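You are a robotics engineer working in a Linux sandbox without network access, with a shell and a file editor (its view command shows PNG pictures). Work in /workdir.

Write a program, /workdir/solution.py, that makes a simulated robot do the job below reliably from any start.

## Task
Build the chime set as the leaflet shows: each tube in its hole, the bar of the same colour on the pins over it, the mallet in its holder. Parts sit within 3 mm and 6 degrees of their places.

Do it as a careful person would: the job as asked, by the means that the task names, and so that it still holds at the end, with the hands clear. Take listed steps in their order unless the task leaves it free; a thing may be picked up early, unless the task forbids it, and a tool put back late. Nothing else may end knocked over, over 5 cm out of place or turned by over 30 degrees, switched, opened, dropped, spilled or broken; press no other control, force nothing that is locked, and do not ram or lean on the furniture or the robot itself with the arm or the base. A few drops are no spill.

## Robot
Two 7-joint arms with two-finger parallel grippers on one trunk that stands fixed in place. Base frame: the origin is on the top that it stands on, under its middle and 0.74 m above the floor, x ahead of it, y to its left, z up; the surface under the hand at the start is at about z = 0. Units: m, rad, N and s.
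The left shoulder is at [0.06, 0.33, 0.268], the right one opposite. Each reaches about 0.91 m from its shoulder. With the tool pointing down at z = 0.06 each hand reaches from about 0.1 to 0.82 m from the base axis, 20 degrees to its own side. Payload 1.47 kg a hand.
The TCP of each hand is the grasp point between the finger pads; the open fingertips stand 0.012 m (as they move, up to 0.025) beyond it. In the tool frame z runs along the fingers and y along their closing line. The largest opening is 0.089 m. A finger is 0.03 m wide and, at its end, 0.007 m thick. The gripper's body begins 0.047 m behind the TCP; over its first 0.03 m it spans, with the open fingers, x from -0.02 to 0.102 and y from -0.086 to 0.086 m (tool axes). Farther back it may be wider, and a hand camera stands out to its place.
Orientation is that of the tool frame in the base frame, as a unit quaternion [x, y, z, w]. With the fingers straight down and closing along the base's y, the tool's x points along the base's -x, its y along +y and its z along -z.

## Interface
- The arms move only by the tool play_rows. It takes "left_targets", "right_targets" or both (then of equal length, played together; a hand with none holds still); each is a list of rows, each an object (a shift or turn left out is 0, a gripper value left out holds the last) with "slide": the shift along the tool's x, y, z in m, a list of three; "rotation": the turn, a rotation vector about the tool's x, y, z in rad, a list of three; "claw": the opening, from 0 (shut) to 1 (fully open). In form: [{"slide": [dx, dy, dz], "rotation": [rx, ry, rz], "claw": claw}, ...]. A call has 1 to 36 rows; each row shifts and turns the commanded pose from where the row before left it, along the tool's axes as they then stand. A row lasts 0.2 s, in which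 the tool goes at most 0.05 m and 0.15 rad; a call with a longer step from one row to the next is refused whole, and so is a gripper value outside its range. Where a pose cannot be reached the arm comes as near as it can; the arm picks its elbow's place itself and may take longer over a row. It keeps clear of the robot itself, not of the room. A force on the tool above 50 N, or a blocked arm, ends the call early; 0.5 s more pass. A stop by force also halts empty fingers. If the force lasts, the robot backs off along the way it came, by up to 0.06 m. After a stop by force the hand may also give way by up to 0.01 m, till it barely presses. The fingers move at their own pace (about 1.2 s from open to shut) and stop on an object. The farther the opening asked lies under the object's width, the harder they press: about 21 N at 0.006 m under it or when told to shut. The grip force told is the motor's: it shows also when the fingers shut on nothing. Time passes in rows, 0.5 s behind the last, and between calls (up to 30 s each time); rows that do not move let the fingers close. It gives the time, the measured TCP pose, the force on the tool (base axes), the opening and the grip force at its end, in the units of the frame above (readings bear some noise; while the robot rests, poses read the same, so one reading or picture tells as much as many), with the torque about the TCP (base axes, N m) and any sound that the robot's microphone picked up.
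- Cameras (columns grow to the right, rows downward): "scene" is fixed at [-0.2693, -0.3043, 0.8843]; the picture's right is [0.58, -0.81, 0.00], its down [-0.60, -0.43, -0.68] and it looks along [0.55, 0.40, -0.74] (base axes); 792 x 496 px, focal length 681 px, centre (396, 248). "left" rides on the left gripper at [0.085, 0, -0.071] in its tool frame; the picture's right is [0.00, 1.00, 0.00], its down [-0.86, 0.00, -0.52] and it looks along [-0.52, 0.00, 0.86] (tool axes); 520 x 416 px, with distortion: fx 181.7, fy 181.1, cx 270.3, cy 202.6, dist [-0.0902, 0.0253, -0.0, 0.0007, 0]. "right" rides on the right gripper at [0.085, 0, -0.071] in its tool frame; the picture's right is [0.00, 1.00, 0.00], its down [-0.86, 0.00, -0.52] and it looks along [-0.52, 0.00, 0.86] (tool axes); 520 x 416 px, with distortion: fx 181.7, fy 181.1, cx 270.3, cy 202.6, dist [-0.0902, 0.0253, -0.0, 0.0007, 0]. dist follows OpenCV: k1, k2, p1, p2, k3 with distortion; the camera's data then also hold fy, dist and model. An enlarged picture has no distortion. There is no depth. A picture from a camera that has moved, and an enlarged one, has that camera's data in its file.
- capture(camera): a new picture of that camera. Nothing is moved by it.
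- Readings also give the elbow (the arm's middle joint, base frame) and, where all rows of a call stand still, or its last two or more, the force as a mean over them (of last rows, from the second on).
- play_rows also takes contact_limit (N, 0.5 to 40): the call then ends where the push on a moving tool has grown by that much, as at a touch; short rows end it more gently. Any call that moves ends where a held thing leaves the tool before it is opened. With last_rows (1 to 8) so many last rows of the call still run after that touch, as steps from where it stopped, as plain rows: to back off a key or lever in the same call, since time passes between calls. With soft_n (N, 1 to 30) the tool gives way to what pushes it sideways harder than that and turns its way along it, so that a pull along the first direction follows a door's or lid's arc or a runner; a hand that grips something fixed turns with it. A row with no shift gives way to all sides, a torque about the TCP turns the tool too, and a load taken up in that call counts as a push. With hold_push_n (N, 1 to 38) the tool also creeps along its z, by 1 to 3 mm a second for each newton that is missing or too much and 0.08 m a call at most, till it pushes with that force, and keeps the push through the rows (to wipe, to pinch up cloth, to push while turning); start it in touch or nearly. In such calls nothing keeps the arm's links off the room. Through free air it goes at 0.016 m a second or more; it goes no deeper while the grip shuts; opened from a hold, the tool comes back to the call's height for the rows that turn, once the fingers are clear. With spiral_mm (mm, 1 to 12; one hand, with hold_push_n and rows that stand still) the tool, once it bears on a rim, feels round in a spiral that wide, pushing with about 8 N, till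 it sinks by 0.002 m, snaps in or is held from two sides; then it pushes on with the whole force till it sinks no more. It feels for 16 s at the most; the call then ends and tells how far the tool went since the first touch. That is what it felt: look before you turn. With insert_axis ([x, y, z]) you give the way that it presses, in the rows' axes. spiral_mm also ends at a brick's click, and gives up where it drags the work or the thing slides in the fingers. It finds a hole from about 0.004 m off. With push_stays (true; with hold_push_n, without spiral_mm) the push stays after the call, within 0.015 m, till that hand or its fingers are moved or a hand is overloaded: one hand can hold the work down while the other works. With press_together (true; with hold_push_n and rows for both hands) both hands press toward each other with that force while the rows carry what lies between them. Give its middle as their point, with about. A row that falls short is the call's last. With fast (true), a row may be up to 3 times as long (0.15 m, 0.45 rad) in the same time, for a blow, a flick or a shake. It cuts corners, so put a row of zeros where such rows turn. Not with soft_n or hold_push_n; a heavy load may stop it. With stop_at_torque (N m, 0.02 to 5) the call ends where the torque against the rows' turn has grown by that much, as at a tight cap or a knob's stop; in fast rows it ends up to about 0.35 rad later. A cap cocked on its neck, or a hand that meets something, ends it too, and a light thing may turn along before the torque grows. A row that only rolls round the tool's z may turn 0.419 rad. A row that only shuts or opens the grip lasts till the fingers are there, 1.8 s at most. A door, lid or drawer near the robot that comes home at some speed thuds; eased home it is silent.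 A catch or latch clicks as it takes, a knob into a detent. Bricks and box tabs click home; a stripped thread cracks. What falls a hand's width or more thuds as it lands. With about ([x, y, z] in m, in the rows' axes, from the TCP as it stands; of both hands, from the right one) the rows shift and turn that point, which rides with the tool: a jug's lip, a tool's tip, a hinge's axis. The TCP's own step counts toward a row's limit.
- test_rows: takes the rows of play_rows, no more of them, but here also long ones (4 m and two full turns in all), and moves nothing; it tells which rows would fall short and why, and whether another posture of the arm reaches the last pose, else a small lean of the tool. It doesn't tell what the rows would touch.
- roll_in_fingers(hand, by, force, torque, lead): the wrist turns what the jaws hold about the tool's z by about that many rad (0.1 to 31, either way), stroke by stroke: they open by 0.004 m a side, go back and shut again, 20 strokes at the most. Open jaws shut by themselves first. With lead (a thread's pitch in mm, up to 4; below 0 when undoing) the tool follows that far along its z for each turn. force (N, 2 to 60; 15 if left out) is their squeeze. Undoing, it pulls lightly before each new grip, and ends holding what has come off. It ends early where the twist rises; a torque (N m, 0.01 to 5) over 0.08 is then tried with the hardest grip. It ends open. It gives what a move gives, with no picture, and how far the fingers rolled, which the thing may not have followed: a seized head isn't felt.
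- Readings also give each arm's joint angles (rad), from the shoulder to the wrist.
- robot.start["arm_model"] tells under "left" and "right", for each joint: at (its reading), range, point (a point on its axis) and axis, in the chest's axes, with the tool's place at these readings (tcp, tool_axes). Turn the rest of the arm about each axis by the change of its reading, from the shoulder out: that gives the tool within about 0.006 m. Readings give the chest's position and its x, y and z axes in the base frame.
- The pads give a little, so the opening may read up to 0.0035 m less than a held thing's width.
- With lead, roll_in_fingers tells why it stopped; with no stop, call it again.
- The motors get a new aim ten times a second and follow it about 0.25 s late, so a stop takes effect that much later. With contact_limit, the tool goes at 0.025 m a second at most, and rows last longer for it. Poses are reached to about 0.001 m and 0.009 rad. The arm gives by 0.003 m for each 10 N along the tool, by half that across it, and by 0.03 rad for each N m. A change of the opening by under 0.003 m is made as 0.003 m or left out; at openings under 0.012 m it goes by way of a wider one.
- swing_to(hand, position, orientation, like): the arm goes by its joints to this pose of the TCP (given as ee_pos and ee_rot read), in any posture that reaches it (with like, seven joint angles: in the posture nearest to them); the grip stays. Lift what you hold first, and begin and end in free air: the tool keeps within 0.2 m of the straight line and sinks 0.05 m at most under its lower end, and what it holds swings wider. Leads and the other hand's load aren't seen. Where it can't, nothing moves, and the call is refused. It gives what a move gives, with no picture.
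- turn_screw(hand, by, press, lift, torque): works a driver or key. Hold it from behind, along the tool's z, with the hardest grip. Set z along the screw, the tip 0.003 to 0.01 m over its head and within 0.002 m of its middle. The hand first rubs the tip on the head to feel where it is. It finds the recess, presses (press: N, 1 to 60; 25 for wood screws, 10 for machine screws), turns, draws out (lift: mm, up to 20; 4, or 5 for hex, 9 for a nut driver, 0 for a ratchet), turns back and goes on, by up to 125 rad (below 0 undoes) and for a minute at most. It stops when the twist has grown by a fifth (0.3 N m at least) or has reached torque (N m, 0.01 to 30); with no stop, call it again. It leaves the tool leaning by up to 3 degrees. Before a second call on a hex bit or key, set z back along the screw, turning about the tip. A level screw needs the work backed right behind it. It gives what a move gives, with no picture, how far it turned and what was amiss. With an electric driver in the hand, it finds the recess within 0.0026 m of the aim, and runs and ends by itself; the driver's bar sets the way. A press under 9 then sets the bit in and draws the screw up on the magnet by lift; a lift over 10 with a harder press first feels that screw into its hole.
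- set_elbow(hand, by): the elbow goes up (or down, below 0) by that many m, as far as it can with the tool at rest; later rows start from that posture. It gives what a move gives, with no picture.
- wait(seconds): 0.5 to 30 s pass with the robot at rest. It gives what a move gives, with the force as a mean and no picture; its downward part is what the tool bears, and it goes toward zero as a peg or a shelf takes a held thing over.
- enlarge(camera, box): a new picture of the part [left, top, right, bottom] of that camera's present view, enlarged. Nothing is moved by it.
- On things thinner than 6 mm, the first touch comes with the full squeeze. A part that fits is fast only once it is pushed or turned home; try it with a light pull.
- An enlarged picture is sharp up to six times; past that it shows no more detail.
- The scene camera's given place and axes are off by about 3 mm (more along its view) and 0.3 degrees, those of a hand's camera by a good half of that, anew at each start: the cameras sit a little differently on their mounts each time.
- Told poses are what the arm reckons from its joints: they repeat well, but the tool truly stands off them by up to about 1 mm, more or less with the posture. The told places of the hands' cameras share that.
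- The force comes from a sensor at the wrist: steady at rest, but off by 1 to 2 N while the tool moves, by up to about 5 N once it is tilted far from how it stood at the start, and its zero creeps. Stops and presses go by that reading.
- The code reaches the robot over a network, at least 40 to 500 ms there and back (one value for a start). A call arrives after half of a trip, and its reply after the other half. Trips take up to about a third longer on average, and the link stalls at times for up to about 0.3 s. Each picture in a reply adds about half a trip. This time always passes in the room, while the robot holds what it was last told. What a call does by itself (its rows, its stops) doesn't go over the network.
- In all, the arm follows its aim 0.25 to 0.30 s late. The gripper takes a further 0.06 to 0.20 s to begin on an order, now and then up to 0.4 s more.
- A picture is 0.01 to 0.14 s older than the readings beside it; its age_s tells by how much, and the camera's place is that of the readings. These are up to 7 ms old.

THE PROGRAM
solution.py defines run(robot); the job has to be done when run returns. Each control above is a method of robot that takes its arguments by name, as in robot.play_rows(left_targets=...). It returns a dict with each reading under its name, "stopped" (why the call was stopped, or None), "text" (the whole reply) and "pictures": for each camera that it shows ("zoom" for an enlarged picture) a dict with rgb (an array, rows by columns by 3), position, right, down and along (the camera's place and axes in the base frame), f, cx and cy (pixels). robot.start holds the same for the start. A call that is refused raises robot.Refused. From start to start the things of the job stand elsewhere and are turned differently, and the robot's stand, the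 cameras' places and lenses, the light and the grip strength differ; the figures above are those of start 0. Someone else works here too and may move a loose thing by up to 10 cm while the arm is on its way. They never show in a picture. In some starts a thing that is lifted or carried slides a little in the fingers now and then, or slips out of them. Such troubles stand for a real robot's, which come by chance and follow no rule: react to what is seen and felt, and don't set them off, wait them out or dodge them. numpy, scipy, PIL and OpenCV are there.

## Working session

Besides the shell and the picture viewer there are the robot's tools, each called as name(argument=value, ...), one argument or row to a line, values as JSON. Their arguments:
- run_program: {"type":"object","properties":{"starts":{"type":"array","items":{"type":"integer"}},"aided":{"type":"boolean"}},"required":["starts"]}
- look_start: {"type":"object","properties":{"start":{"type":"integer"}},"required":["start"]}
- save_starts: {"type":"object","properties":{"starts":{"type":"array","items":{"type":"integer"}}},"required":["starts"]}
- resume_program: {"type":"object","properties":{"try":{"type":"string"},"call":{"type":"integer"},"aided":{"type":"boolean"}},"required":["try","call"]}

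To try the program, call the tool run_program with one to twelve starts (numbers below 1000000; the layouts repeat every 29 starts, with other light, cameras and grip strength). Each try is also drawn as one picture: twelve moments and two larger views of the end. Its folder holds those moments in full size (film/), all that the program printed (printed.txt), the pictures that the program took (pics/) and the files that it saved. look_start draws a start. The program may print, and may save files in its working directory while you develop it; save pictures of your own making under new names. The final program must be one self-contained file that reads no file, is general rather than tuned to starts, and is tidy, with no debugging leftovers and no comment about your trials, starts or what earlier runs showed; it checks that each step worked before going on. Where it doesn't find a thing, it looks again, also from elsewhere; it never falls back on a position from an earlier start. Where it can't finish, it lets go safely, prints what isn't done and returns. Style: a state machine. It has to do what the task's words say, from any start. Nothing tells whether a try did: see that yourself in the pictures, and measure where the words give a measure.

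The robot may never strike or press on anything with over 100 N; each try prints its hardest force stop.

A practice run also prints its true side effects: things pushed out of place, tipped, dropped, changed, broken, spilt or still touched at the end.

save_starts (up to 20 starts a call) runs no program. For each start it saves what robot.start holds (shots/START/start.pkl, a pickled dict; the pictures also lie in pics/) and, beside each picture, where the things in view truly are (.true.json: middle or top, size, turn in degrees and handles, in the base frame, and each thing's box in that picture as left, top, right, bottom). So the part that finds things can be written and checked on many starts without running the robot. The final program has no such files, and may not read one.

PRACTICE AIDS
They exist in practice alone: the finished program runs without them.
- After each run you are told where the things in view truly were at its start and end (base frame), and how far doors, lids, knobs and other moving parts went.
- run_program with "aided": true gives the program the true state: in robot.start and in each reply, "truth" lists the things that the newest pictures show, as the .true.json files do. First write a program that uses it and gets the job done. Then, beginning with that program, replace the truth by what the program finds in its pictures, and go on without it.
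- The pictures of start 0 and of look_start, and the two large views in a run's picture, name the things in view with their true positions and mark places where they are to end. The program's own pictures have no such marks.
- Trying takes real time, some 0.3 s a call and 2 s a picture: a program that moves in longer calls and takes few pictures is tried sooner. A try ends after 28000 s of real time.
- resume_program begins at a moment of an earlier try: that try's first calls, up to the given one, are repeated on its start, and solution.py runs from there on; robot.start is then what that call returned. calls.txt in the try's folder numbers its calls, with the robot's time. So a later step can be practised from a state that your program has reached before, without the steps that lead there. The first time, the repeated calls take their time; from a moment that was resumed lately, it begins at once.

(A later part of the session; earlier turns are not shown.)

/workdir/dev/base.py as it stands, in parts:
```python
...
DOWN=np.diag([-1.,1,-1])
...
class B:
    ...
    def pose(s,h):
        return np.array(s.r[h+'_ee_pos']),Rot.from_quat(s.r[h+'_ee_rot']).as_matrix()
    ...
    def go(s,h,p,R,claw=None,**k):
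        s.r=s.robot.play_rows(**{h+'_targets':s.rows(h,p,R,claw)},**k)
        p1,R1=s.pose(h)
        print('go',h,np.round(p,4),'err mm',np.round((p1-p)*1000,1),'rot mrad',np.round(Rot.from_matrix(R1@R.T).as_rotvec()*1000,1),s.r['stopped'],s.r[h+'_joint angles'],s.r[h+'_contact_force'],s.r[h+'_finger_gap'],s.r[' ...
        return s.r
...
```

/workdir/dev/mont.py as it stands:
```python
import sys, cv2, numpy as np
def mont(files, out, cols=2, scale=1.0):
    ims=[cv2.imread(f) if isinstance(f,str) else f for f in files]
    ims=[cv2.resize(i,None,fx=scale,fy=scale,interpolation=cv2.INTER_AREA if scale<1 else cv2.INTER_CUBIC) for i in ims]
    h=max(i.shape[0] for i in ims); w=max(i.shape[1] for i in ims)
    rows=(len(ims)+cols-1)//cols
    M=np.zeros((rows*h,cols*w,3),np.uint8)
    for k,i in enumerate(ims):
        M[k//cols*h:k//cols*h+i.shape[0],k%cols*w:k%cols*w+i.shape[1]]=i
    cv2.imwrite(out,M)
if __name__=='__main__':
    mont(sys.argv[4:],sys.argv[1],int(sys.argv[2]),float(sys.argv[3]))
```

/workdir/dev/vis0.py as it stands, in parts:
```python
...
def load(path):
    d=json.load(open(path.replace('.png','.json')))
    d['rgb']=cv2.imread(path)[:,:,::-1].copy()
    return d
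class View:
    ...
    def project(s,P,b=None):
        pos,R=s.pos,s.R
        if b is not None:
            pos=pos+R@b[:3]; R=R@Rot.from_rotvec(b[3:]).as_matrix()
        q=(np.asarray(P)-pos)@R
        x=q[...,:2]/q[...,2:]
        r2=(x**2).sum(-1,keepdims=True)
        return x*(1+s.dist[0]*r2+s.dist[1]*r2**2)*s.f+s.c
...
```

View /workdir/view/m1.png

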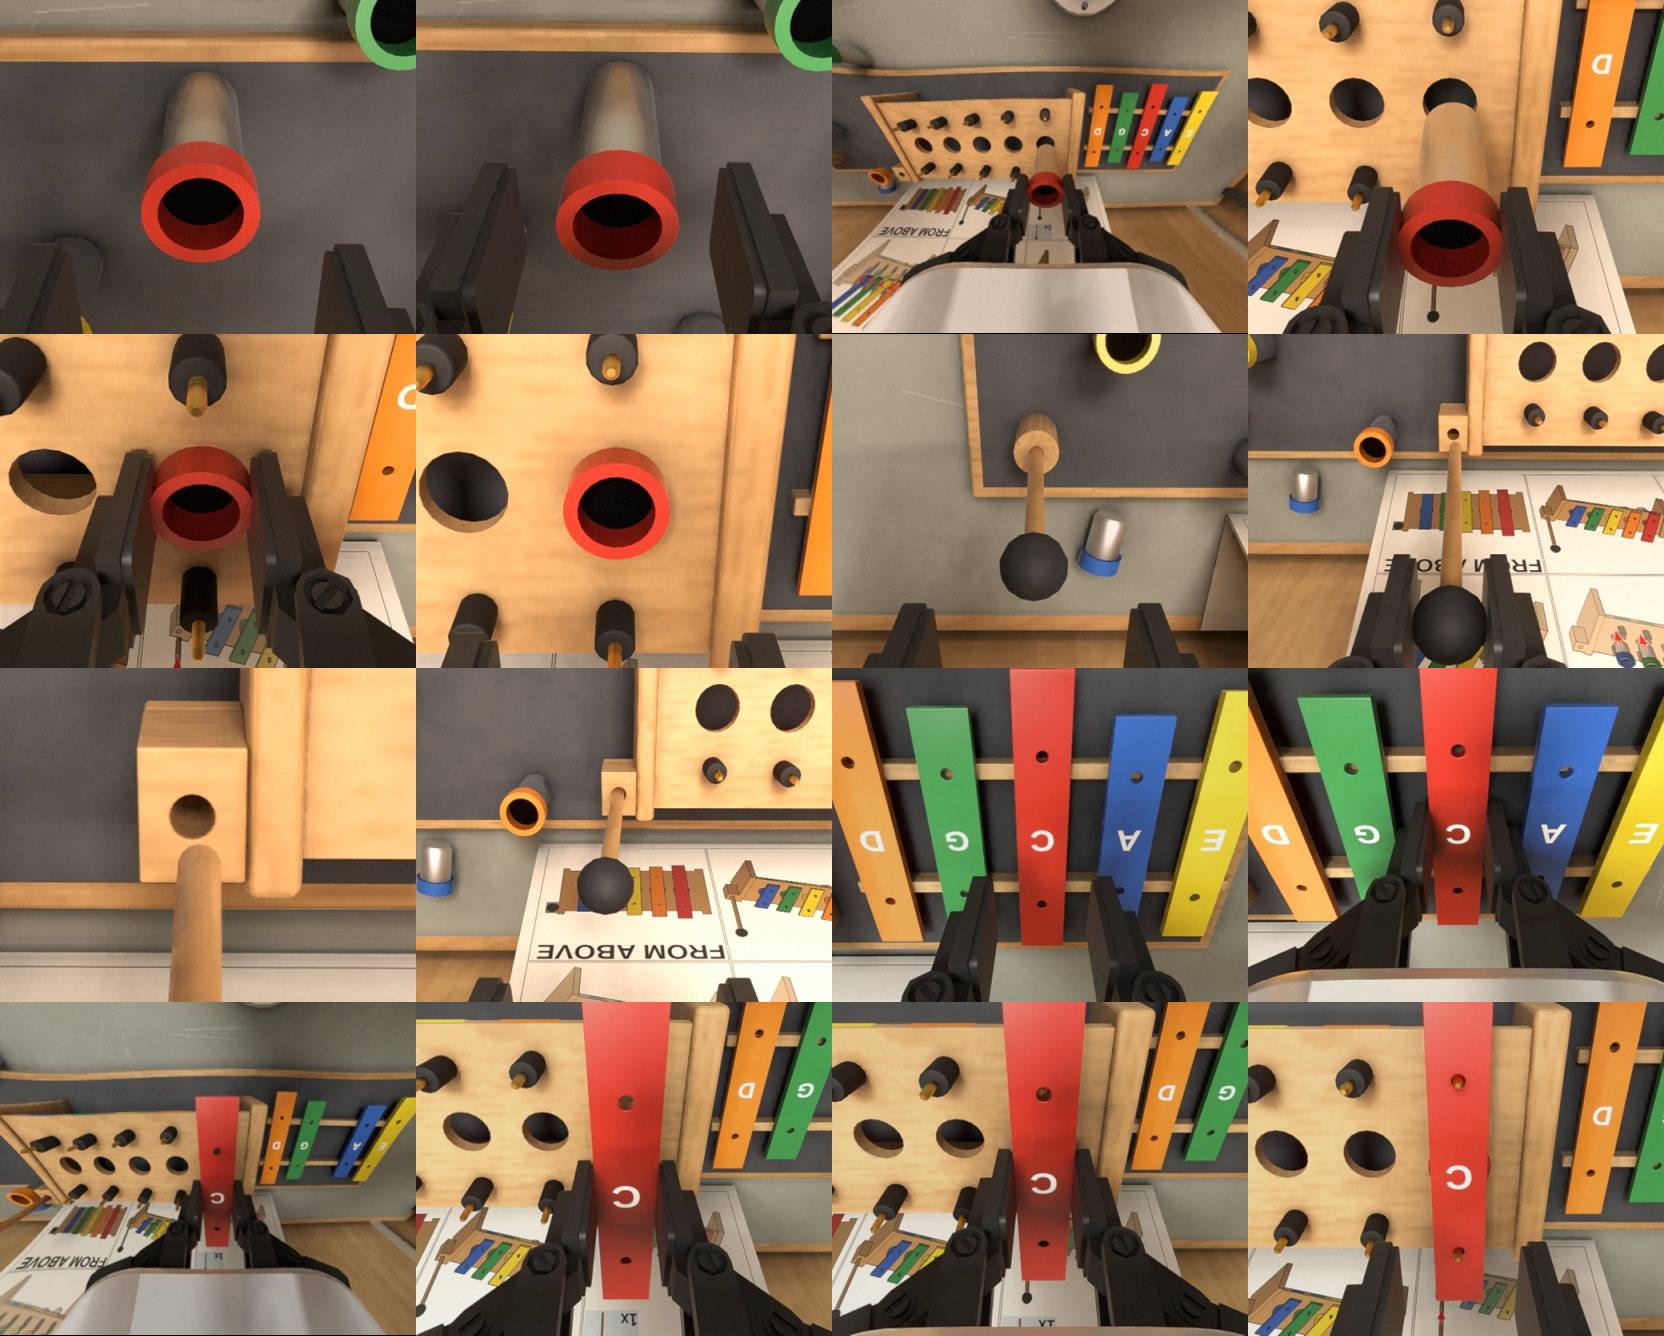

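```bash
cd /workdir; cat > dev/t4.py <<'E'
import numpy as np, pickle, re
from scipy.spatial.transform import Rotation as Rot
np.set_printoptions(precision=3,suppress=True,linewidth=160)
st=pickle.load(open('shots/0/start.pkl','rb'))
def fk(h,q):
    m=st['arm_model'][h]; R=np.eye(3); t=np.zeros(3); P=[];A=[]
    for i in range(7):
        a=np.array(m['axis'][i]); a=a/np.linalg.norm(a); p=np.array(m['point'][i])
        P.append(R@p+t);A.append(R@a)
        Ri=Rot.from_rotvec(a*(q[i]-m['at'][i])).as_matrix()
        t=R@(p-Ri@p)+t; R=R@Ri
    c=np.array([0,0,.268])
    return R@m['tcp']+t+c,R@np.array(m['tool_axes']).T,np.array(P)+c,np.array(A)
def track(h,q,p1,R1,W=np.ones(7)):
    p0,R0,_,_=fk(h,q); w=Rot.from_matrix(R1@R0.T).as_rotvec()
    for s in np.r_[np.linspace(0,1,40),1,1]:
        p,R,P,A=fk(h,q)
        e=np.r_[p0+s*(p1-p0)-p,Rot.from_matrix(Rot.from_rotvec(w*s).as_matrix()@R0@R.T).as_rotvec()]
        J=np.vstack([np.cross(A,p-P).T,A.T])
        q=q+W*(J.T@np.linalg.solve((J*W)@J.T+1e-6*np.eye(6),e))
    return q
for run in ('005','006','007'):
    Q={h:np.array(st[h+'_joint angles']) for h in ('left','right')}
    for line in open(f'runs/{run}_start0/printed.txt'):
        if not line.startswith('go'): continue
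        h=line.split()[1]; br=re.findall(r'\[([^\]]*)\]',line)
        q=np.array(eval('['+br[3]+']')); tgt=np.array(br[0].split(),float)+np.array(br[1].split(),float)/1000
        p,R,_,_=fk(h,q)
        if np.abs(q-Q[h]).max()>0.15: print(h,tgt,'fkerr',(p-tgt)*1000,'pred-act',track(h,Q[h],p,R)-q,'dq',q-Q[h])
        Q[h]=q
for h in ('left','right'):
    p,R,P,A=fk(h,np.zeros(7)); print(h,p,R,P,A,sep='\n')
E
python3 dev/t4.py
```

```text
left [0.299 0.177 0.3  ] fkerr [-0.194 -0.015 -0.349] pred-act [ 0.002 -0.    -0.001 -0.    -0.001  0.     0.001] dq [-0.049 -0.477 -0.015  0.611 -0.065 -0.138 -0.021]
left [0.3   0.177 0.2  ] fkerr [-0.315 -0.542  0.005] pred-act [-0.004  0.     0.003  0.     0.002 -0.    -0.002] dq [-0.005  0.046 -0.03   0.256 -0.022 -0.3    0.006]
left [0.3   0.273 0.18 ] fkerr [-0.558 -0.    -0.404] pred-act [-0.004  0.001  0.004  0.     0.003 -0.001 -0.003] dq [-0.161 -0.185 -0.169  0.138 -0.159  0.037 -0.194]
left [0.3   0.176 0.18 ] fkerr [-0.064 -0.327  0.39 ] pred-act [-0.005  0.001  0.005  0.     0.003 -0.    -0.003] dq [ 0.175  0.211  0.15  -0.096  0.143 -0.107  0.202]
left [0.301 0.081 0.18 ] fkerr [ 0.077  0.36  -0.098] pred-act [-0.002  0.     0.002  0.     0.001 -0.    -0.001] dq [ 0.113  0.255  0.113 -0.176  0.094 -0.073  0.15 ]
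left [0.33  0.041 0.18 ] fkerr [ 0.223 -0.034  0.117] pred-act [ 0.002 -0.    -0.002 -0.    -0.     0.     0.   ] dq [ 0.009  0.176  0.007 -0.161  0.019 -0.012  0.011]
left [0.221 0.177 0.201] fkerr [-0.139  0.259 -0.184] pred-act [-0.001  0.     0.001  0.     0.    -0.    -0.   ] dq [-0.046 -0.749 -0.003  0.449 -0.047  0.293 -0.018]
left [0.179 0.177 0.101] fkerr [-0.622  0.395 -0.553] pred-act [-0.876  0.368  1.183  0.106  1.173 -0.713 -0.761] dq [ 1.084 -0.666 -0.849  0.328 -1.127  0.449  1.104]
left [0.219 0.177 0.25 ] fkerr [-0.069 -0.028 -0.2  ] pred-act [-0.008  0.006  0.     0.001  0.003 -0.006 -0.006] dq [ 0.196  0.103  0.227 -0.559  0.441  0.228 -0.159]
left [0.298 0.451 0.248] fkerr [-0.175 -0.228 -0.219] pred-act [ 0.438 -0.282  0.235 -0.063 -0.037  0.393  0.299] dq [-0.819 -0.254 -0.04  -0.148 -0.221  0.297 -1.018]
left [0.299 0.449 0.12 ] fkerr [ 0.146 -0.071  0.128] pred-act [ 0.184 -0.36   0.064 -0.022 -0.111  0.36   0.095] dq [-0.384  0.051 -0.429  0.291 -0.269 -0.365 -0.201]
left [0.3   0.458 0.07 ] fkerr [-0.369  0.354 -0.298] pred-act [ 0.015 -0.068  0.001 -0.002 -0.023  0.064  0.008] dq [-0.094  0.035 -0.204  0.044 -0.171 -0.115 -0.064]
left [0.299 0.449 0.25 ] fkerr [ 0.209  0.009 -0.001] pred-act [ 0.001 -0.001  0.    -0.    -0.     0.001  0.001] dq [ 0.196  0.18   0.57  -0.291  0.539  0.187  0.057]
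right [ 0.3  -0.08  0.34] fkerr [-0.119 -0.215 -0.449] pred-act [ 0.004 -0.001 -0.003 -0.    -0.002  0.001  0.002] dq [ 0.176  0.26   0.216 -0.022  0.234 -0.143  0.337]
right [ 0.3  -0.08  0.24] fkerr [0.116 0.585 0.018] pred-act [ 0.018 -0.005 -0.015 -0.001 -0.009  0.003  0.008] dq [-0.033  0.021 -0.049  0.268 -0.028 -0.29  -0.003]
right [ 0.207 -0.071  0.24 ] fkerr [ 0.05  -0.092  0.286] pred-act [-0.009  0.002  0.008  0.     0.005 -0.001 -0.005] dq [ 0.047 -0.157  0.191  0.138  0.042  0.044  0.225]
right [ 0.208 -0.07   0.131] fkerr [0.353 0.272 0.147] pred-act [ 0.013 -0.003 -0.014 -0.    -0.009  0.002  0.007] dq [-0.016  0.168 -0.081  0.218 -0.028 -0.388 -0.026]
left [0.299 0.2   0.329] fkerr [ 0.066 -0.474  0.26 ] pred-act [ 0.003 -0.    -0.002 -0.    -0.001  0.     0.002] dq [-0.068 -0.513 -0.038  0.542 -0.082 -0.036 -0.061]
right [ 0.3  -0.25  0.36] fkerr [0.239 0.448 0.551] pred-act [ 0.011 -0.004 -0.004 -0.001 -0.005  0.003  0.007] dq [-0.073 -0.145  0.227  0.103  0.089  0.108  0.131]
right [ 0.3   -0.155  0.417] fkerr [-0.511  0.372  0.245] pred-act [-0.432  0.276 -0.184  0.049  0.308 -0.327 -0.282] dq [ 0.918 -1.092 -0.035  0.222 -0.543 -0.173 -0.759]
left [0.3  0.2  0.33] fkerr [0.276 0.015 0.671] pred-act [-0.014 -0.001  0.009 -0.     0.006  0.001 -0.007] dq [-0.414  0.011  0.28  -0.004  0.185 -0.001  1.364]
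right [ 0.301 -0.249  0.36 ] fkerr [ 0.019 -0.22  -0.044] pred-act [ 0.004 -0.003 -0.    -0.    -0.002  0.003  0.003] dq [-0.425  0.844 -0.091 -0.267  0.325  0.398  1.103]
left [0.285 0.177 0.201] fkerr [ 0.459 -0.25   0.561] pred-act [ 0.01   0.001 -0.009  0.    -0.007 -0.001  0.006] dq [ 0.031  0.009  0.094  0.359  0.084 -0.37   0.054]
left [0.285 0.177 0.2  ] fkerr [0.147 0.054 0.194] pred-act [-0.01  -0.     0.009 -0.     0.006  0.    -0.006] dq [ 0.19   0.014 -0.172  0.006 -0.123 -0.012 -0.683]
left [0.285 0.177 0.2  ] fkerr [-0.06  -0.052  0.023] pred-act [-0.007  0.     0.006  0.     0.004 -0.    -0.004] dq [ 0.184  0.    -0.161 -0.004 -0.122  0.004 -0.672]
left [0.28  0.45  0.359] fkerr [ 0.268 -0.065 -0.235] pred-act [-0.265  0.142  0.06   0.024  0.117 -0.125 -0.193] dq [-0.009 -0.932 -0.467  0.427 -0.541  0.37  -0.368]
right [ 0.208 -0.071  0.3  ] fkerr [-0.053  0.081 -0.094] pred-act [ 0.008 -0.001 -0.006 -0.    -0.004  0.001  0.004] dq [ 0.153  0.126  0.421  0.22   0.299 -0.22   0.526]
right [ 0.208 -0.071  0.141] fkerr [-0.431 -0.298 -0.39 ] pred-act [-0.005  0.001  0.005  0.     0.003 -0.001 -0.003] dq [-0.01   0.15  -0.1    0.367 -0.061 -0.515  0.001]
right [ 0.208 -0.071  0.102] fkerr [0.11  0.178 0.198] pred-act [ 0.004 -0.001 -0.005 -0.    -0.003  0.     0.002] dq [ 0.003  0.106 -0.026  0.055  0.    -0.162 -0.01 ]
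right [ 0.208 -0.071  0.231] fkerr [-0.086 -0.038  0.05 ] pred-act [-0.005  0.001  0.005  0.     0.003 -0.001 -0.003] dq [ 0.    -0.245  0.091 -0.235  0.032  0.473  0.026]
right [0.285 0.279 0.228] fkerr [-0.137  0.053  0.156] pred-act [ 0.008  0.002 -0.013 -0.     0.009  0.001 -0.004] dq [-0.028  1.332  0.009 -1.477  0.411  0.197 -0.127]
right [0.286 0.279 0.112] fkerr [-0.198 -0.253 -0.473] pred-act [-0.008 -0.002  0.011  0.    -0.009 -0.001  0.005] dq [ 0.019  0.058  0.002  0.164  0.026 -0.22  -0.031]
right [0.285 0.279 0.2  ] fkerr [-0.211  0.28   0.057] pred-act [ 0.017  0.003 -0.027 -0.001  0.018  0.002 -0.009] dq [-0.024 -0.063  0.012 -0.157 -0.04   0.213  0.038]
right [0.281 0.001 0.322] fkerr [ 0.389 -0.301  0.129] pred-act [-0.029  0.003  0.024  0.     0.008 -0.001 -0.007] dq [ 0.045 -0.986 -0.11   0.876 -0.3    0.068 -0.038]
right [ 0.34  -0.169  0.301] fkerr [ 0.337 -0.099  0.232] pred-act [-0.003  0.001  0.002  0.     0.001 -0.001 -0.002] dq [-0.183 -0.349 -0.155  0.255 -0.217  0.049 -0.229]
right [ 0.34 -0.17  0.24] fkerr [ 0.196 -0.073  0.133] pred-act [ 0.008 -0.003 -0.006 -0.    -0.005  0.002  0.004] dq [-0.019  0.014 -0.054  0.157 -0.029 -0.171 -0.003]
right [ 0.34  -0.17   0.184] fkerr [ 0.427 -0.546 -0.368] pred-act [ 0.006 -0.003 -0.005 -0.    -0.004  0.002  0.004] dq [-0.013  0.051 -0.058  0.131 -0.039 -0.19   0.   ]
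right [ 0.34  -0.171  0.29 ] fkerr [ 0.239 -0.076  0.211] pred-act [-0.01   0.004  0.007  0.     0.005 -0.002 -0.005] dq [ 0.019 -0.082  0.098 -0.246  0.065  0.323 -0.005]
right [0.335 0.041 0.291] fkerr [-0.258  0.661  0.196] pred-act [ 0.039 -0.001 -0.038 -0.    -0.003  0.     0.003] dq [ 0.184  0.592  0.077 -0.417  0.304 -0.116  0.105]
right [0.335 0.038 0.331] fkerr [-0.141 -0.021 -0.076] pred-act [ 0.019 -0.001 -0.018 -0.    -0.002  0.     0.001] dq [-0.017 -0.025  0.021 -0.169  0.     0.188 -0.002]
right [ 0.28  -0.299  0.36 ] fkerr [ 0.236 -0.324  0.2  ] pred-act [-0.009  0.004  0.003  0.001  0.004 -0.003 -0.007] dq [-0.29  -0.981  0.     0.485 -0.379  0.438 -0.185]
left [0.285 0.456 0.101] fkerr [-0.187  0.032 -0.071] pred-act [ 0.001 -0.002 -0.    -0.    -0.001  0.002  0.001] dq [-0.148 -0.178 -0.604  0.59  -0.573 -0.46   0.042]
left [0.285 0.458 0.045] fkerr [ 0.435 -0.296  0.04 ] pred-act [ 0.    -0.001 -0.    -0.    -0.     0.     0.   ] dq [ 0.019  0.035 -0.245  0.035 -0.228 -0.123  0.028]
left [0.285 0.457 0.169] fkerr [-0.32  -0.296 -0.414] pred-act [ 0.002 -0.002 -0.001 -0.    -0.001  0.002  0.001] dq [ 0.    -0.052  0.473 -0.143  0.444  0.253 -0.061]
left [0.284 0.279 0.155] fkerr [-0.189 -0.103 -0.47 ] pred-act [-0.002  0.001  0.001  0.     0.001 -0.001 -0.001] dq [ 0.351  0.216  0.196  0.149  0.221 -0.271  0.499]
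left [0.285 0.279 0.2  ] fkerr [ 0.004  0.004 -0.224] pred-act [ 0.008 -0.005 -0.005 -0.001 -0.006  0.005  0.006] dq [ 0.031 -0.046  0.15  -0.136  0.15   0.179 -0.019]
left [0.28 0.25 0.33] fkerr [ 0.015  0.255 -0.005] pred-act [-0.002  0.001  0.001  0.     0.001 -0.001 -0.001] dq [ 0.122  0.133  0.209 -0.374  0.218  0.257  0.047]
left [0.28  0.25  0.301] fkerr [-0.186  0.25  -0.618] pred-act [ 0.682 -0.161 -0.397 -0.026 -0.344  0.13   0.447] dq [-0.696  0.129  0.372  0.121  0.314 -0.192 -0.443]
left [0.28  0.25  0.299] fkerr [-0.033 -0.138 -0.07 ] pred-act [-0.745  0.188  0.427  0.031  0.374 -0.154 -0.491] dq [ 0.742 -0.203 -0.428  0.063 -0.379  0.083  0.496]
left
[-0.041  0.33   1.15 ]
[[-1. -0.  0.]
 [ 0. -1.  0.]
 [ 0.  0.  1.]]
[[ 0.06   0.33   0.268]
 [ 0.06   0.33   0.268]
 [ 0.06   0.33   0.561]
 [ 0.112  0.33   0.561]
 [ 0.035  0.33   0.904]
 [ 0.035  0.33   0.904]
 [-0.041  0.33   1.001]]
[[ 0.  0. -1.]
 [ 0.  1.  0.]
 [ 0.  0. -1.]
 [ 0.  1. -0.]
 [-0. -0. -1.]
 [ 0.  1. -0.]
 [-0. -0. -1.]]
right
[-0.041 -0.33   1.15 ]
[[-1.  0. -0.]
 [-0. -1.  0.]
 [-0.  0.  1.]]
[[ 0.06  -0.33   0.268]
 [ 0.06  -0.33   0.268]
 [ 0.06  -0.33   0.561]
 [ 0.113 -0.33   0.561]
 [ 0.035 -0.33   0.903]
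 [ 0.035 -0.33   0.903]
 [-0.041 -0.33   1.001]]
[[ 0.  0.  1.]
 [ 0.  1.  0.]
 [-0.  0.  1.]
 [ 0.  1. -0.]
 [-0.  0.  1.]
 [-0.  1. -0.]
 [-0.  0.  1.]]
```

```bash
cd /workdir; cat > dev/t5.py <<'E'
import sys; sys.path.insert(0,'dev')
from vis0 import *
import pickle
np.set_printoptions(precision=2,suppress=True,linewidth=200)
L={0.075:'red',0.066:'orange',0.058:'yellow',0.048:'green',0.042:'blue'}
LB={0.158:'red',0.149:'orange',0.141:'yellow',0.129:'green',0.122:'blue'}
tiles={c:[] for c in list(L.values())+['wood']}; st={}
for s in range(29):
    for cam in ('left','right'):
        d=load(f'shots/{s}/pics/000_{cam}.png'); v=View(d); T=json.load(open(f'shots/{s}/pics/000_{cam}.true.json'))['things']
        hsv=cv2.cvtColor(v.rgb.astype(np.float32)/255,cv2.COLOR_RGB2HSV)
        for t in T:
            c=np.array(t['centre'])
            if t['name']=='resonator tube' and t['tilt']<10:
                u=v.project([c[0],c[1],t['foot_top_z'][1]]); k=L[t['size'][2]]
                if not(16<u[0]<504 and 16<u[1]<400): continue
                x,y=u.round().astype(int); tiles[k].append(v.rgb[y-16:y+16,x-16:x+16,::-1])
                p=hsv[y-9:y+9,x-9:x+9].reshape(-1,3); ch=p[:,1]*p[:,2]; q=p[np.argsort(-ch)[:25]]; q[:,0]=(q[:,0]+60)%360-60
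                st.setdefault(k,[]).append(np.median(q,0))
            if t['name']=='chime frame':
                u=v.project([c[0]-0.055,c[1]-0.05,0.087])
                if not(16<u[0]<504 and 16<u[1]<400): continue
                x,y=u.round().astype(int); tiles['wood'].append(v.rgb[y-16:y+16,x-16:x+16,::-1]); st.setdefault('wood',[]).append(np.median(hsv[y-1:y+2,x-1:x+2].reshape(-1,3),0))
            if t['name']=='chime work board':
                for nm,P in (('board',[c[0]-0.01,c[1]-0.25,0.012]),('table',[c[0]+0.17,c[1]-0.4,0])):
                    u=v.project(P)
                    if not(16<u[0]<504 and 16<u[1]<400): continue
                    x,y=u.round().astype(int); r=np.median(v.rgb[y-3:y+4,x-3:x+4].reshape(-1,3),0); st.setdefault(nm,[]).append([r[0]/r[1],r[2]/r[1],r[1]])
for k,a in st.items(): print(k,len(a),np.percentile(a,[0,10,50,90,100],axis=0).T.round(2).tolist())
from mont import mont
ims=[]
for k in tiles: ims+= (tiles[k]+[np.zeros((32,32,3),np.uint8)]*48)[:48]
mont(ims,'view/m1.png',24,2.0)
E
python3 dev/t5.py
```

```text
red 26 [[2.33, 3.37, 4.57, 5.82, 5.94], [0.45, 0.49, 0.62, 0.71, 0.72], [0.52, 0.64, 0.74, 0.84, 0.92]]
orange 58 [[24.44, 26.29, 27.9, 29.77, 32.53], [0.53, 0.6, 0.68, 0.72, 0.75], [0.65, 0.71, 0.82, 0.94, 1.0]]
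yellow 40 [[41.62, 46.64, 49.79, 52.78, 55.5], [0.34, 0.43, 0.53, 0.71, 0.76], [0.59, 0.69, 0.84, 0.97, 1.0]]
wood 25 [[29.52, 30.0, 31.49, 33.05, 36.47], [0.31, 0.36, 0.43, 0.49, 0.52], [0.65, 0.69, 0.8, 0.91, 1.0]]
board 58 [[0.66, 0.86, 1.0, 1.05, 1.17], [0.67, 0.94, 0.99, 1.13, 3.75], [4.0, 38.8, 65.0, 82.6, 96.0]]
table 58 [[0.68, 0.97, 1.03, 1.08, 1.14], [0.64, 0.83, 0.88, 0.91, 0.95], [78.0, 90.7, 105.0, 122.0, 149.0]]
green 30 [[109.2, 113.56, 124.72, 130.65, 144.44], [0.18, 0.33, 0.4, 0.45, 0.49], [0.28, 0.41, 0.51, 0.61, 0.73]]
blue 41 [[26.67, 218.25, 220.62, 221.86, 225.6], [0.22, 0.42, 0.54, 0.6, 0.63], [0.3, 0.5, 0.57, 0.71, 0.78]]
```

View /workdir/view/m1.png

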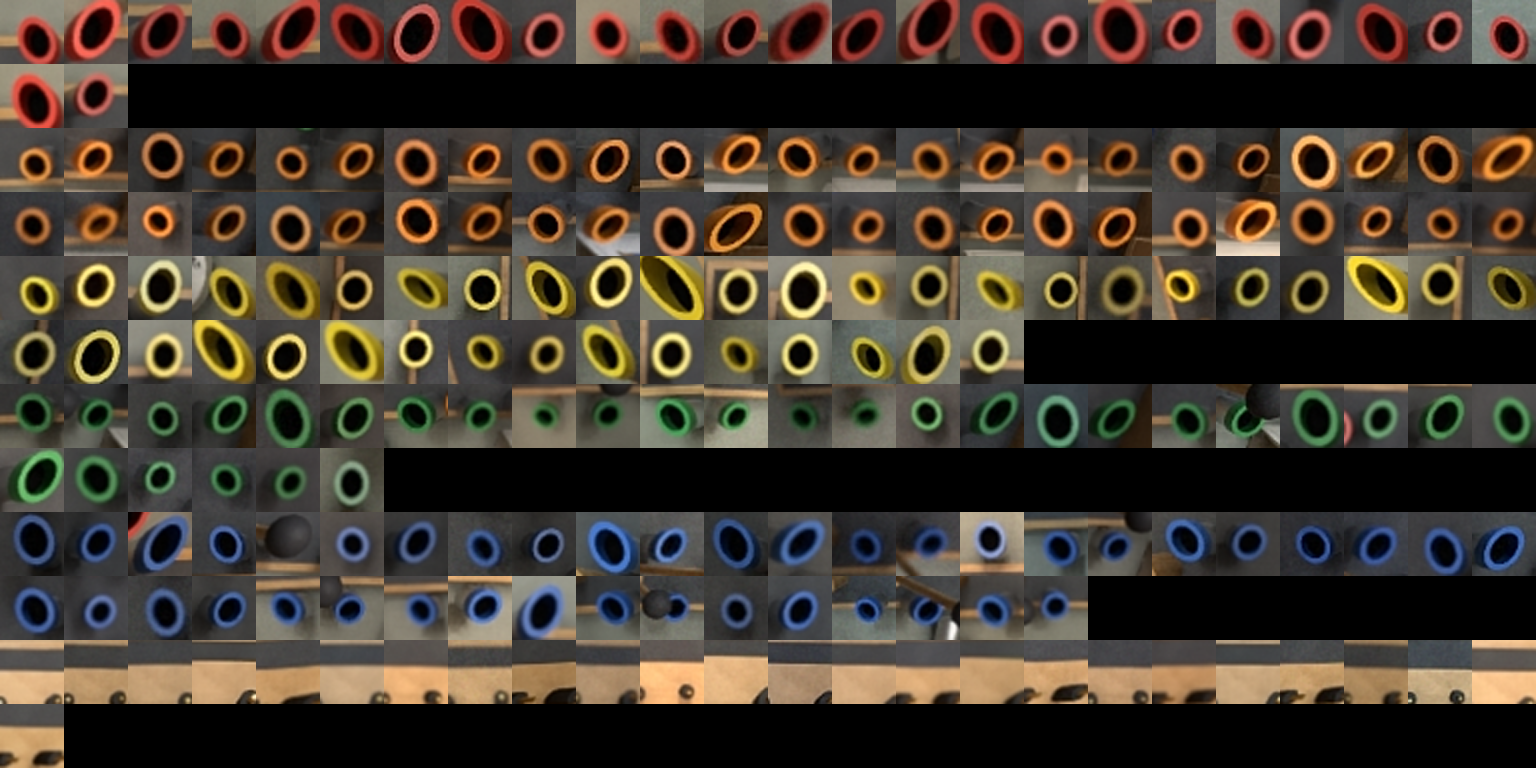

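```bash
cd /workdir; df -h . | tail -1; cat dev/base.py > solution.py; cat >> solution.py <<'E'
def run(robot):
    b=B(robot); h='left'
    b.go(h,[0.285,0.2,0.25],DOWN)
    def show(tag,r):
        b.r=r; p,R=b.pose(h); print(tag,np.round((p-[0.285,0.2,0.25])*1000,1),np.round(Rot.from_matrix(R@DOWN.T).as_rotvec()*1000,0),r['time_s'])
    for i in range(3): show('wait',robot.wait(seconds=0.5))
    for i in range(6): show('zero',robot.play_rows(left_targets=[{'slide':[0,0,0]}]))
    for i in range(10): show('y+.3',robot.play_rows(left_targets=[{'slide':[0,0.0003,0]}]))
    for i in range(10): show('y-.3',robot.play_rows(left_targets=[{'slide':[0,-0.0003,0]}]))
    for i in range(10): show('x+.3',robot.play_rows(left_targets=[{'slide':[-0.0003,0,0]}]))
    for i in range(10): show('x-.3',robot.play_rows(left_targets=[{'slide':[0.0003,0,0]}]))
    for i in range(10): show('z-2',robot.play_rows(left_targets=[{'slide':[0,0,0.002]}]))
    for i in range(4):
        show('up',robot.play_rows(left_targets=[{'slide':[0,0,-0.02]}]))
        show('wait',robot.wait(seconds=0.5))
        show('down',robot.play_rows(left_targets=[{'slide':[0,0,0.02]}]))
        show('wait',robot.wait(seconds=0.5))
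    for i in range(3):
        show('far',robot.play_rows(left_targets=[{'slide':[0,0.04,0]}]*3+[{}]))
        show('back',robot.play_rows(left_targets=[{'slide':[0,-0.04,0]}]*3+[{}]))
    for rows in ([{'slide':[0.2,0,0]}],[{'slide':[0,0,0],'rotation':[0,0,2.0]}],[{'slide':[0.1,0.12,0]},{'slide':[0.1,0,0.1]}],[{'slide':[0,-0.9,0]}],[{'slide':[-0.1,-0.45,-0.1]}],[{'slide':[0.3,-0.2,0]}]):
        r=robot.test_rows(left_targets=rows); print(rows,r['text'],[k for k in r])
E
```

```text
/dev/vda        252G  1.6G   80G   2% /
```

run_program(
  starts=[0],
  aided=true,
)

```text
start 0: the program ran to its end; ended at 90 s after 88 calls; force stops 0; side effects: none; picture: runs/008_start0/film.png
truly, at the start (base frame, m): resonator tube middle [0.208, -0.071, 0.05], turned 141.0 degrees; chime bar middle [0.285, 0.457, 0.025], turned -90.0 degrees; resonator tube middle [0.352, -0.027, 0.045], turned -29.0 degrees; chime bar middle [0.285, 0.369, 0.025], turned -90.0 degrees; resonator tube middle [0.279, -0.126, 0.041], turned -46.0 degrees; chime bar middle [0.285, 0.545, 0.025], turned -90.0 degrees; resonator tube middle [0.168, -0.013, 0.024], turned -28.0 degrees; chime bar middle [0.285, 0.413, 0.025], turned -90.0 degrees; resonator tube middle [0.419, -0.12, 0.014], turned 78.0 degrees; chime bar middle [0.285, 0.501, 0.025], turned -90.0 degrees; chime mallet middle [0.34, -0.17, 0.101], turned -90.0 degrees; sliding door middle [0.54, 0.169, 0.301], slid to 0.97 (shut 0.0, open 0.97); chime set leaflet middle [0.456, 0.18, 0.149], turned -90.0 degrees; chime frame middle [0.285, 0.177, 0.064], turned -90.0 degrees; chime work board middle [0.285, 0.18, 0.026], turned -90.0 degrees
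truly, at the end (base frame, m): resonator tube middle [0.208, -0.071, 0.05], turned 141.0 degrees; chime bar middle [0.285, 0.457, 0.025], turned -90.0 degrees; resonator tube middle [0.352, -0.027, 0.045], turned -29.0 degrees; chime bar middle [0.285, 0.369, 0.025], turned -90.0 degrees; resonator tube middle [0.279, -0.126, 0.041], turned -46.0 degrees; chime bar middle [0.285, 0.545, 0.025], turned -90.0 degrees; resonator tube middle [0.168, -0.013, 0.024], turned -28.0 degrees; chime bar middle [0.285, 0.413, 0.025], turned -90.0 degrees; resonator tube middle [0.419, -0.12, 0.014], turned 78.0 degrees; chime bar middle [0.285, 0.501, 0.025], turned -90.0 degrees; chime mallet middle [0.34, -0.17, 0.101], turned -90.0 degrees; chime frame middle [0.285, 0.177, 0.064], turned -90.0 degrees; chime set leaflet middle [0.456, 0.18, 0.149], turned -90.0 degrees; chime work board middle [0.285, 0.18, 0.026], turned -90.0 degrees; sliding door middle [0.54, 0.169, 0.301], slid to 0.97 (shut 0.0, open 0.97)
truly, parts that move: sliding door slides from 0 (shut) to 970 (open) mm: 970 at the start, 970 to 970 on the way, 970 at the end
] 67.3
down [  0.    0.5 -20.1] [0. 0. 0.] 68.3
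wait [ -0.1   0.2 -20. ] [0. 0. 0.] 69.5
up [ 0.  -0.1 -0.1] [ 0. -2. -2.] 70.5
wait [ 0.1 -0.1 -0.4] [0. 0. 0.] 71.8
down [ -0.4   0.2 -20.1] [0. 0. 0.] 72.7
wait [ -0.6   0.1 -20.3] [0. 0. 0.] 74.0
up [-0.2  0.1  0.1] [ 0. -2. -2.] 75.0
wait [-0.1  0.3 -0.3] [0. 0. 0.] 76.2
down [ -0.3   0.6 -20.5] [0. 0. 0.] 77.2
wait [ -0.4   0.7 -20.2] [0. 0. 0.] 78.4
far [ -0.8 120.2 -20.6] [-2.  0.  0.] 80.0
back [ -0.3  -0.1 -20.4] [ 2.  0. -2.] 81.6
far [ -1.1 120.6 -20. ] [-2.  0.  0.] 83.2
back [ -0.4   0.  -20.6] [ 2.  0. -2.] 84.8
far [ -0.3 120.4 -20.3] [-2.  0.  0.] 86.4
back [  0.1  -0.1 -20.1] [ 2.  0. -2.] 88.0
[{'slide': [0.2, 0, 0]}] left hand would fall short: row 1 (row 1: the arm would meet the robot's body; short by 0.03 m and 0.0 rad; no clear posture reaches the last pose from here; it does with the tool turned by [0.192, 0.192, 0.0] rad about the base axes) ['stopped', 'text', 'left hand would fall short', 'truth', 'pictures']
[{'slide': [0, 0, 0], 'rotation': [0, 0, 2.0]}] left hand would fall short: row 1 (row 1: joint 2, 7 at its end (1 is at the shoulder); short by 0.001 m and 0.122 rad; another posture of the arm reaches the last pose) ['stopped', 'text', 'left hand would fall short', 'truth', 'pictures']
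[{'slide': [0.1, 0.12, 0]}, {'slide': [0.1, 0, 0.1]}] left hand would fall short: row 1, 2 (row 1: the arm would meet the robot's body; short by 0.044 m and 0.0 rad; no clear posture reaches the last pose from here) ['stopped', 'text', 'left hand would fall short', 'truth', 'pictures']
[{'slide': [0, -0.9, 0]}] left hand would fall short: row 1 (row 1: the arm would meet the other arm; short by 0.488 m and 0.0 rad; no clear posture reaches the last pose from here) ['stopped', 'text', 'left hand would fall short', 'truth', 'pictures']
[{'slide': [-0.1, -0.45, -0.1]}] left hand would fall short: row 1 (row 1: the arm would meet the other arm; short by 0.069 m and 0.0 rad; no clear posture reaches the last pose from here; it does with the tool turned by [-0.524, 0.0, 0.0] rad about the base axes) ['stopped', 'text', 'left hand would fall short', 'truth', 'pictures']
[{'slide': [0.3, -0.2, 0]}] left hand would fall short: row 1 (row 1: the arm would meet the robot's body; short by 0.058 m and 0.0 rad; no clear posture reaches the last pose from here; it does with the tool turned by [-0.367, 0.367, 0.0] rad about the base axes) ['stopped', 'text', 'left hand would fall short', 'truth', 'pictures']
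```

```bash
cd /workdir; head -68 runs/008_start0/printed.txt | cut -c1-100 | paste - - | column -t -s $'\t'
cat > dev/t6.py <<'E'
import sys; sys.path.insert(0,'dev')
from vis0 import *
from mont import mont
fs=sorted(__import__('glob').glob('runs/007_start0/pics/*zoom.png')); print(fs)
def crop(f,box,s):
    im=cv2.imread(f)[box[1]:box[3],box[0]:box[2]]; return cv2.resize(im,None,fx=s,fy=s,interpolation=cv2.INTER_CUBIC)
mont([crop(fs[2],(170,60,370,380),2.5),crop(fs[7],(140,100,340,417),2.5),crop(fs[12],(180,40,380,360),2.5)],'view/m1.png',3)
E
python3 dev/t6.py
```

```text
['runs/007_start0/pics/006_zoom.png', 'runs/007_start0/pics/012_zoom.png', 'runs/007_start0/pics/023_zoom.png', 'runs/007_start0/pics/026_zoom.png', 'runs/007_start0/pics/030_zoom.png', 'runs/007_start0/pics/035_zoom.png', 'runs/007_start0/pics/048_zoom.png', 'runs/007_start0/pics/049_zoom.png', 'runs/007_start0/pics/055_zoom.png', 'runs/007_start0/pics/059_zoom.png', 'runs/007_start0/pics/066_zoom.png', 'runs/007_start0/pics/074_zoom.png', 'runs/007_start0/pics/077_zoom.png', 'runs/007_start0/pics/081_zoom.png']bash: column: command not found
```

View /workdir/view/m1.png

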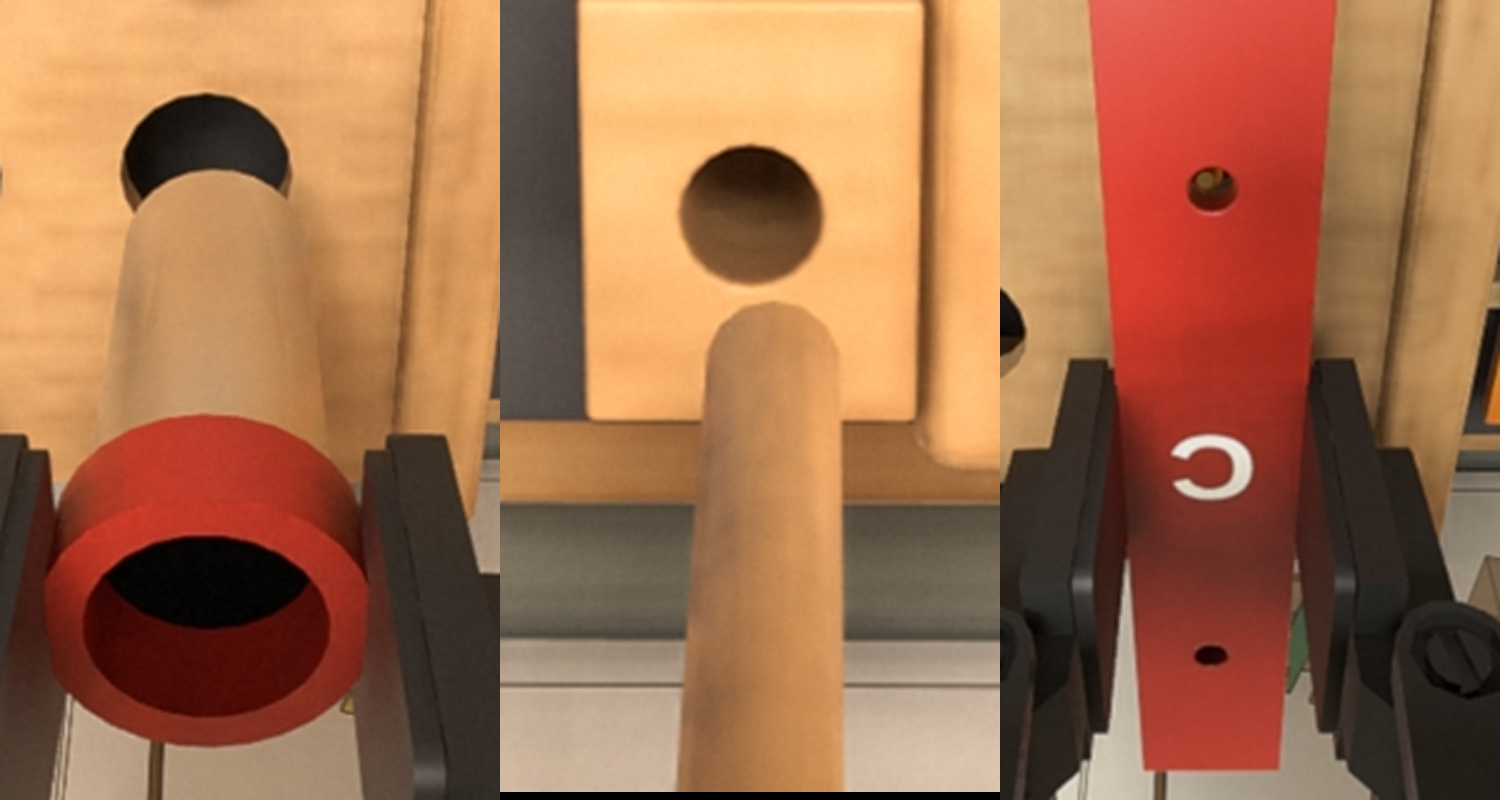

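```bash
cd /workdir; head -62 runs/008_start0/printed.txt | cut -c1-60 | paste - - 
```

```text
go left [0.285 0.2   0.25 ] err mm [ 0.2  0.4 -0.2] rot mrad	wait [ 0.   0.4 -0.2] [ 0.  0. -2.] 3.1
wait [ 0.   0.4 -0.2] [ 0.  0. -2.] 4.4	wait [ 0.   0.4 -0.2] [ 0.  0. -2.] 5.7
zero [ 0.   0.4 -0.2] [ 0.  0. -2.] 6.6	zero [ 0.   0.4 -0.2] [ 0.  0. -2.] 7.6
zero [ 0.   0.4 -0.2] [ 0.  0. -2.] 8.6	zero [ 0.   0.4 -0.2] [ 0.  0. -2.] 9.6
zero [ 0.   0.4 -0.2] [ 0.  0. -2.] 10.6	zero [ 0.   0.4 -0.2] [ 0.  0. -2.] 11.5
y+.3 [ 0.   0.4 -0.2] [ 0.  0. -2.] 12.5	y+.3 [ 0.   0.4 -0.2] [ 0.  0. -2.] 13.5
y+.3 [-0.5  1.2 -0.2] [0. 0. 0.] 14.5	y+.3 [-0.5  1.2 -0.3] [0. 0. 0.] 15.4
y+.3 [ 0.2  1.9 -0.3] [0. 0. 0.] 16.4	y+.3 [ 0.2  1.8 -0.3] [0. 0. 0.] 17.4
y+.3 [-0.3  2.8 -0.4] [0. 0. 0.] 18.4	y+.3 [-0.3  2.7 -0.5] [0. 0. 0.] 19.4
y+.3 [-0.3  2.7 -0.5] [0. 0. 0.] 20.4	y+.3 [-0.3  2.7 -0.5] [0. 0. 0.] 21.4
y-.3 [-0.3  2.7 -0.5] [0. 0. 0.] 22.3	y-.3 [-0.3  2.7 -0.5] [0. 0. 0.] 23.3
y-.3 [-0.3  2.7 -0.5] [0. 0. 0.] 24.3	y-.3 [-0.3  2.7 -0.5] [0. 0. 0.] 25.3
y-.3 [ 0.2  1.7 -0.5] [ 0.  0. -2.] 26.2	y-.3 [ 0.2  1.7 -0.5] [0. 0. 0.] 27.2
y-.3 [-0.6  1.2 -0.4] [ 0.  0. -2.] 28.2	y-.3 [-0.5  1.2 -0.4] [0. 0. 0.] 29.2
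y-.3 [ 0.3  0.3 -0.5] [ 0.  0. -2.] 30.1	y-.3 [ 0.3  0.3 -0.5] [0. 0. 0.] 31.1
x+.3 [ 0.3  0.3 -0.5] [0. 0. 0.] 32.1	x+.3 [ 0.3  0.3 -0.5] [0. 0. 0.] 33.1
x+.3 [ 0.3  0.3 -0.5] [0. 0. 0.] 34.1	x+.3 [ 1.6  0.3 -0.3] [0. 0. 0.] 35.0
x+.3 [ 1.6  0.3 -0.3] [0. 0. 0.] 36.0	x+.3 [ 1.6  0.3 -0.3] [0. 0. 0.] 37.0
x+.3 [ 1.6  0.3 -0.3] [0. 0. 0.] 38.0	x+.3 [ 2.2  0.8 -0.6] [0. 0. 0.] 39.0
x+.3 [ 2.2  0.7 -0.5] [0. 0. 0.] 40.0	x+.3 [ 2.9  0.  -0.6] [ 0.  0. -2.] 41.0
x-.3 [ 2.8  0.1 -0.7] [0. 0. 0.] 42.0	x-.3 [ 2.8  0.1 -0.7] [0. 0. 0.] 42.9
x-.3 [ 2.3  0.8 -0.4] [0. 0. 0.] 43.9	x-.3 [ 1.4  0.2 -0.6] [ 0.  0. -2.] 44.9
x-.3 [ 1.4  0.2 -0.7] [0. 0. 0.] 45.9	x-.3 [ 1.4  0.2 -0.7] [0. 0. 0.] 46.9
x-.3 [ 1.4  0.2 -0.7] [0. 0. 0.] 47.9	x-.3 [ 0.7  0.2 -0.3] [ 0.  0. -2.] 48.9
x-.3 [ 0.8  0.4 -0.4] [ 0.  0. -2.] 49.9	x-.3 [-0.1 -0.3 -0.4] [ 0.  0. -2.] 50.9
z-2 [-0.2 -0.1 -2.3] [0. 0. 0.] 51.8	z-2 [-0.2  0.  -4.8] [0. 0. 0.] 52.8
z-2 [ 0.2 -0.1 -5.7] [0. 0. 0.] 53.8	z-2 [ 0.   0.1 -7.8] [0. 0. 0.] 54.8
z-2 [-0.2  0.1 -9.8] [0. 0. 0.] 55.7	z-2 [  0.    0.2 -11.8] [0. 0. 0.] 56.7
z-2 [ -0.2   0.  -13.9] [0. 0. 0.] 57.7	z-2 [ -0.3   0.  -16. ] [0. 0. 0.] 58.7
z-2 [ -0.1  -0.2 -18.3] [0. 0. 0.] 59.6	z-2 [ -0.4   0.6 -20.6] [0. 0. 0.] 60.6
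up [-0.1  0.  -0.3] [ 0. -2. -2.] 61.6	wait [-0.1  0.1 -0.2] [0. 0. 0.] 62.8
```

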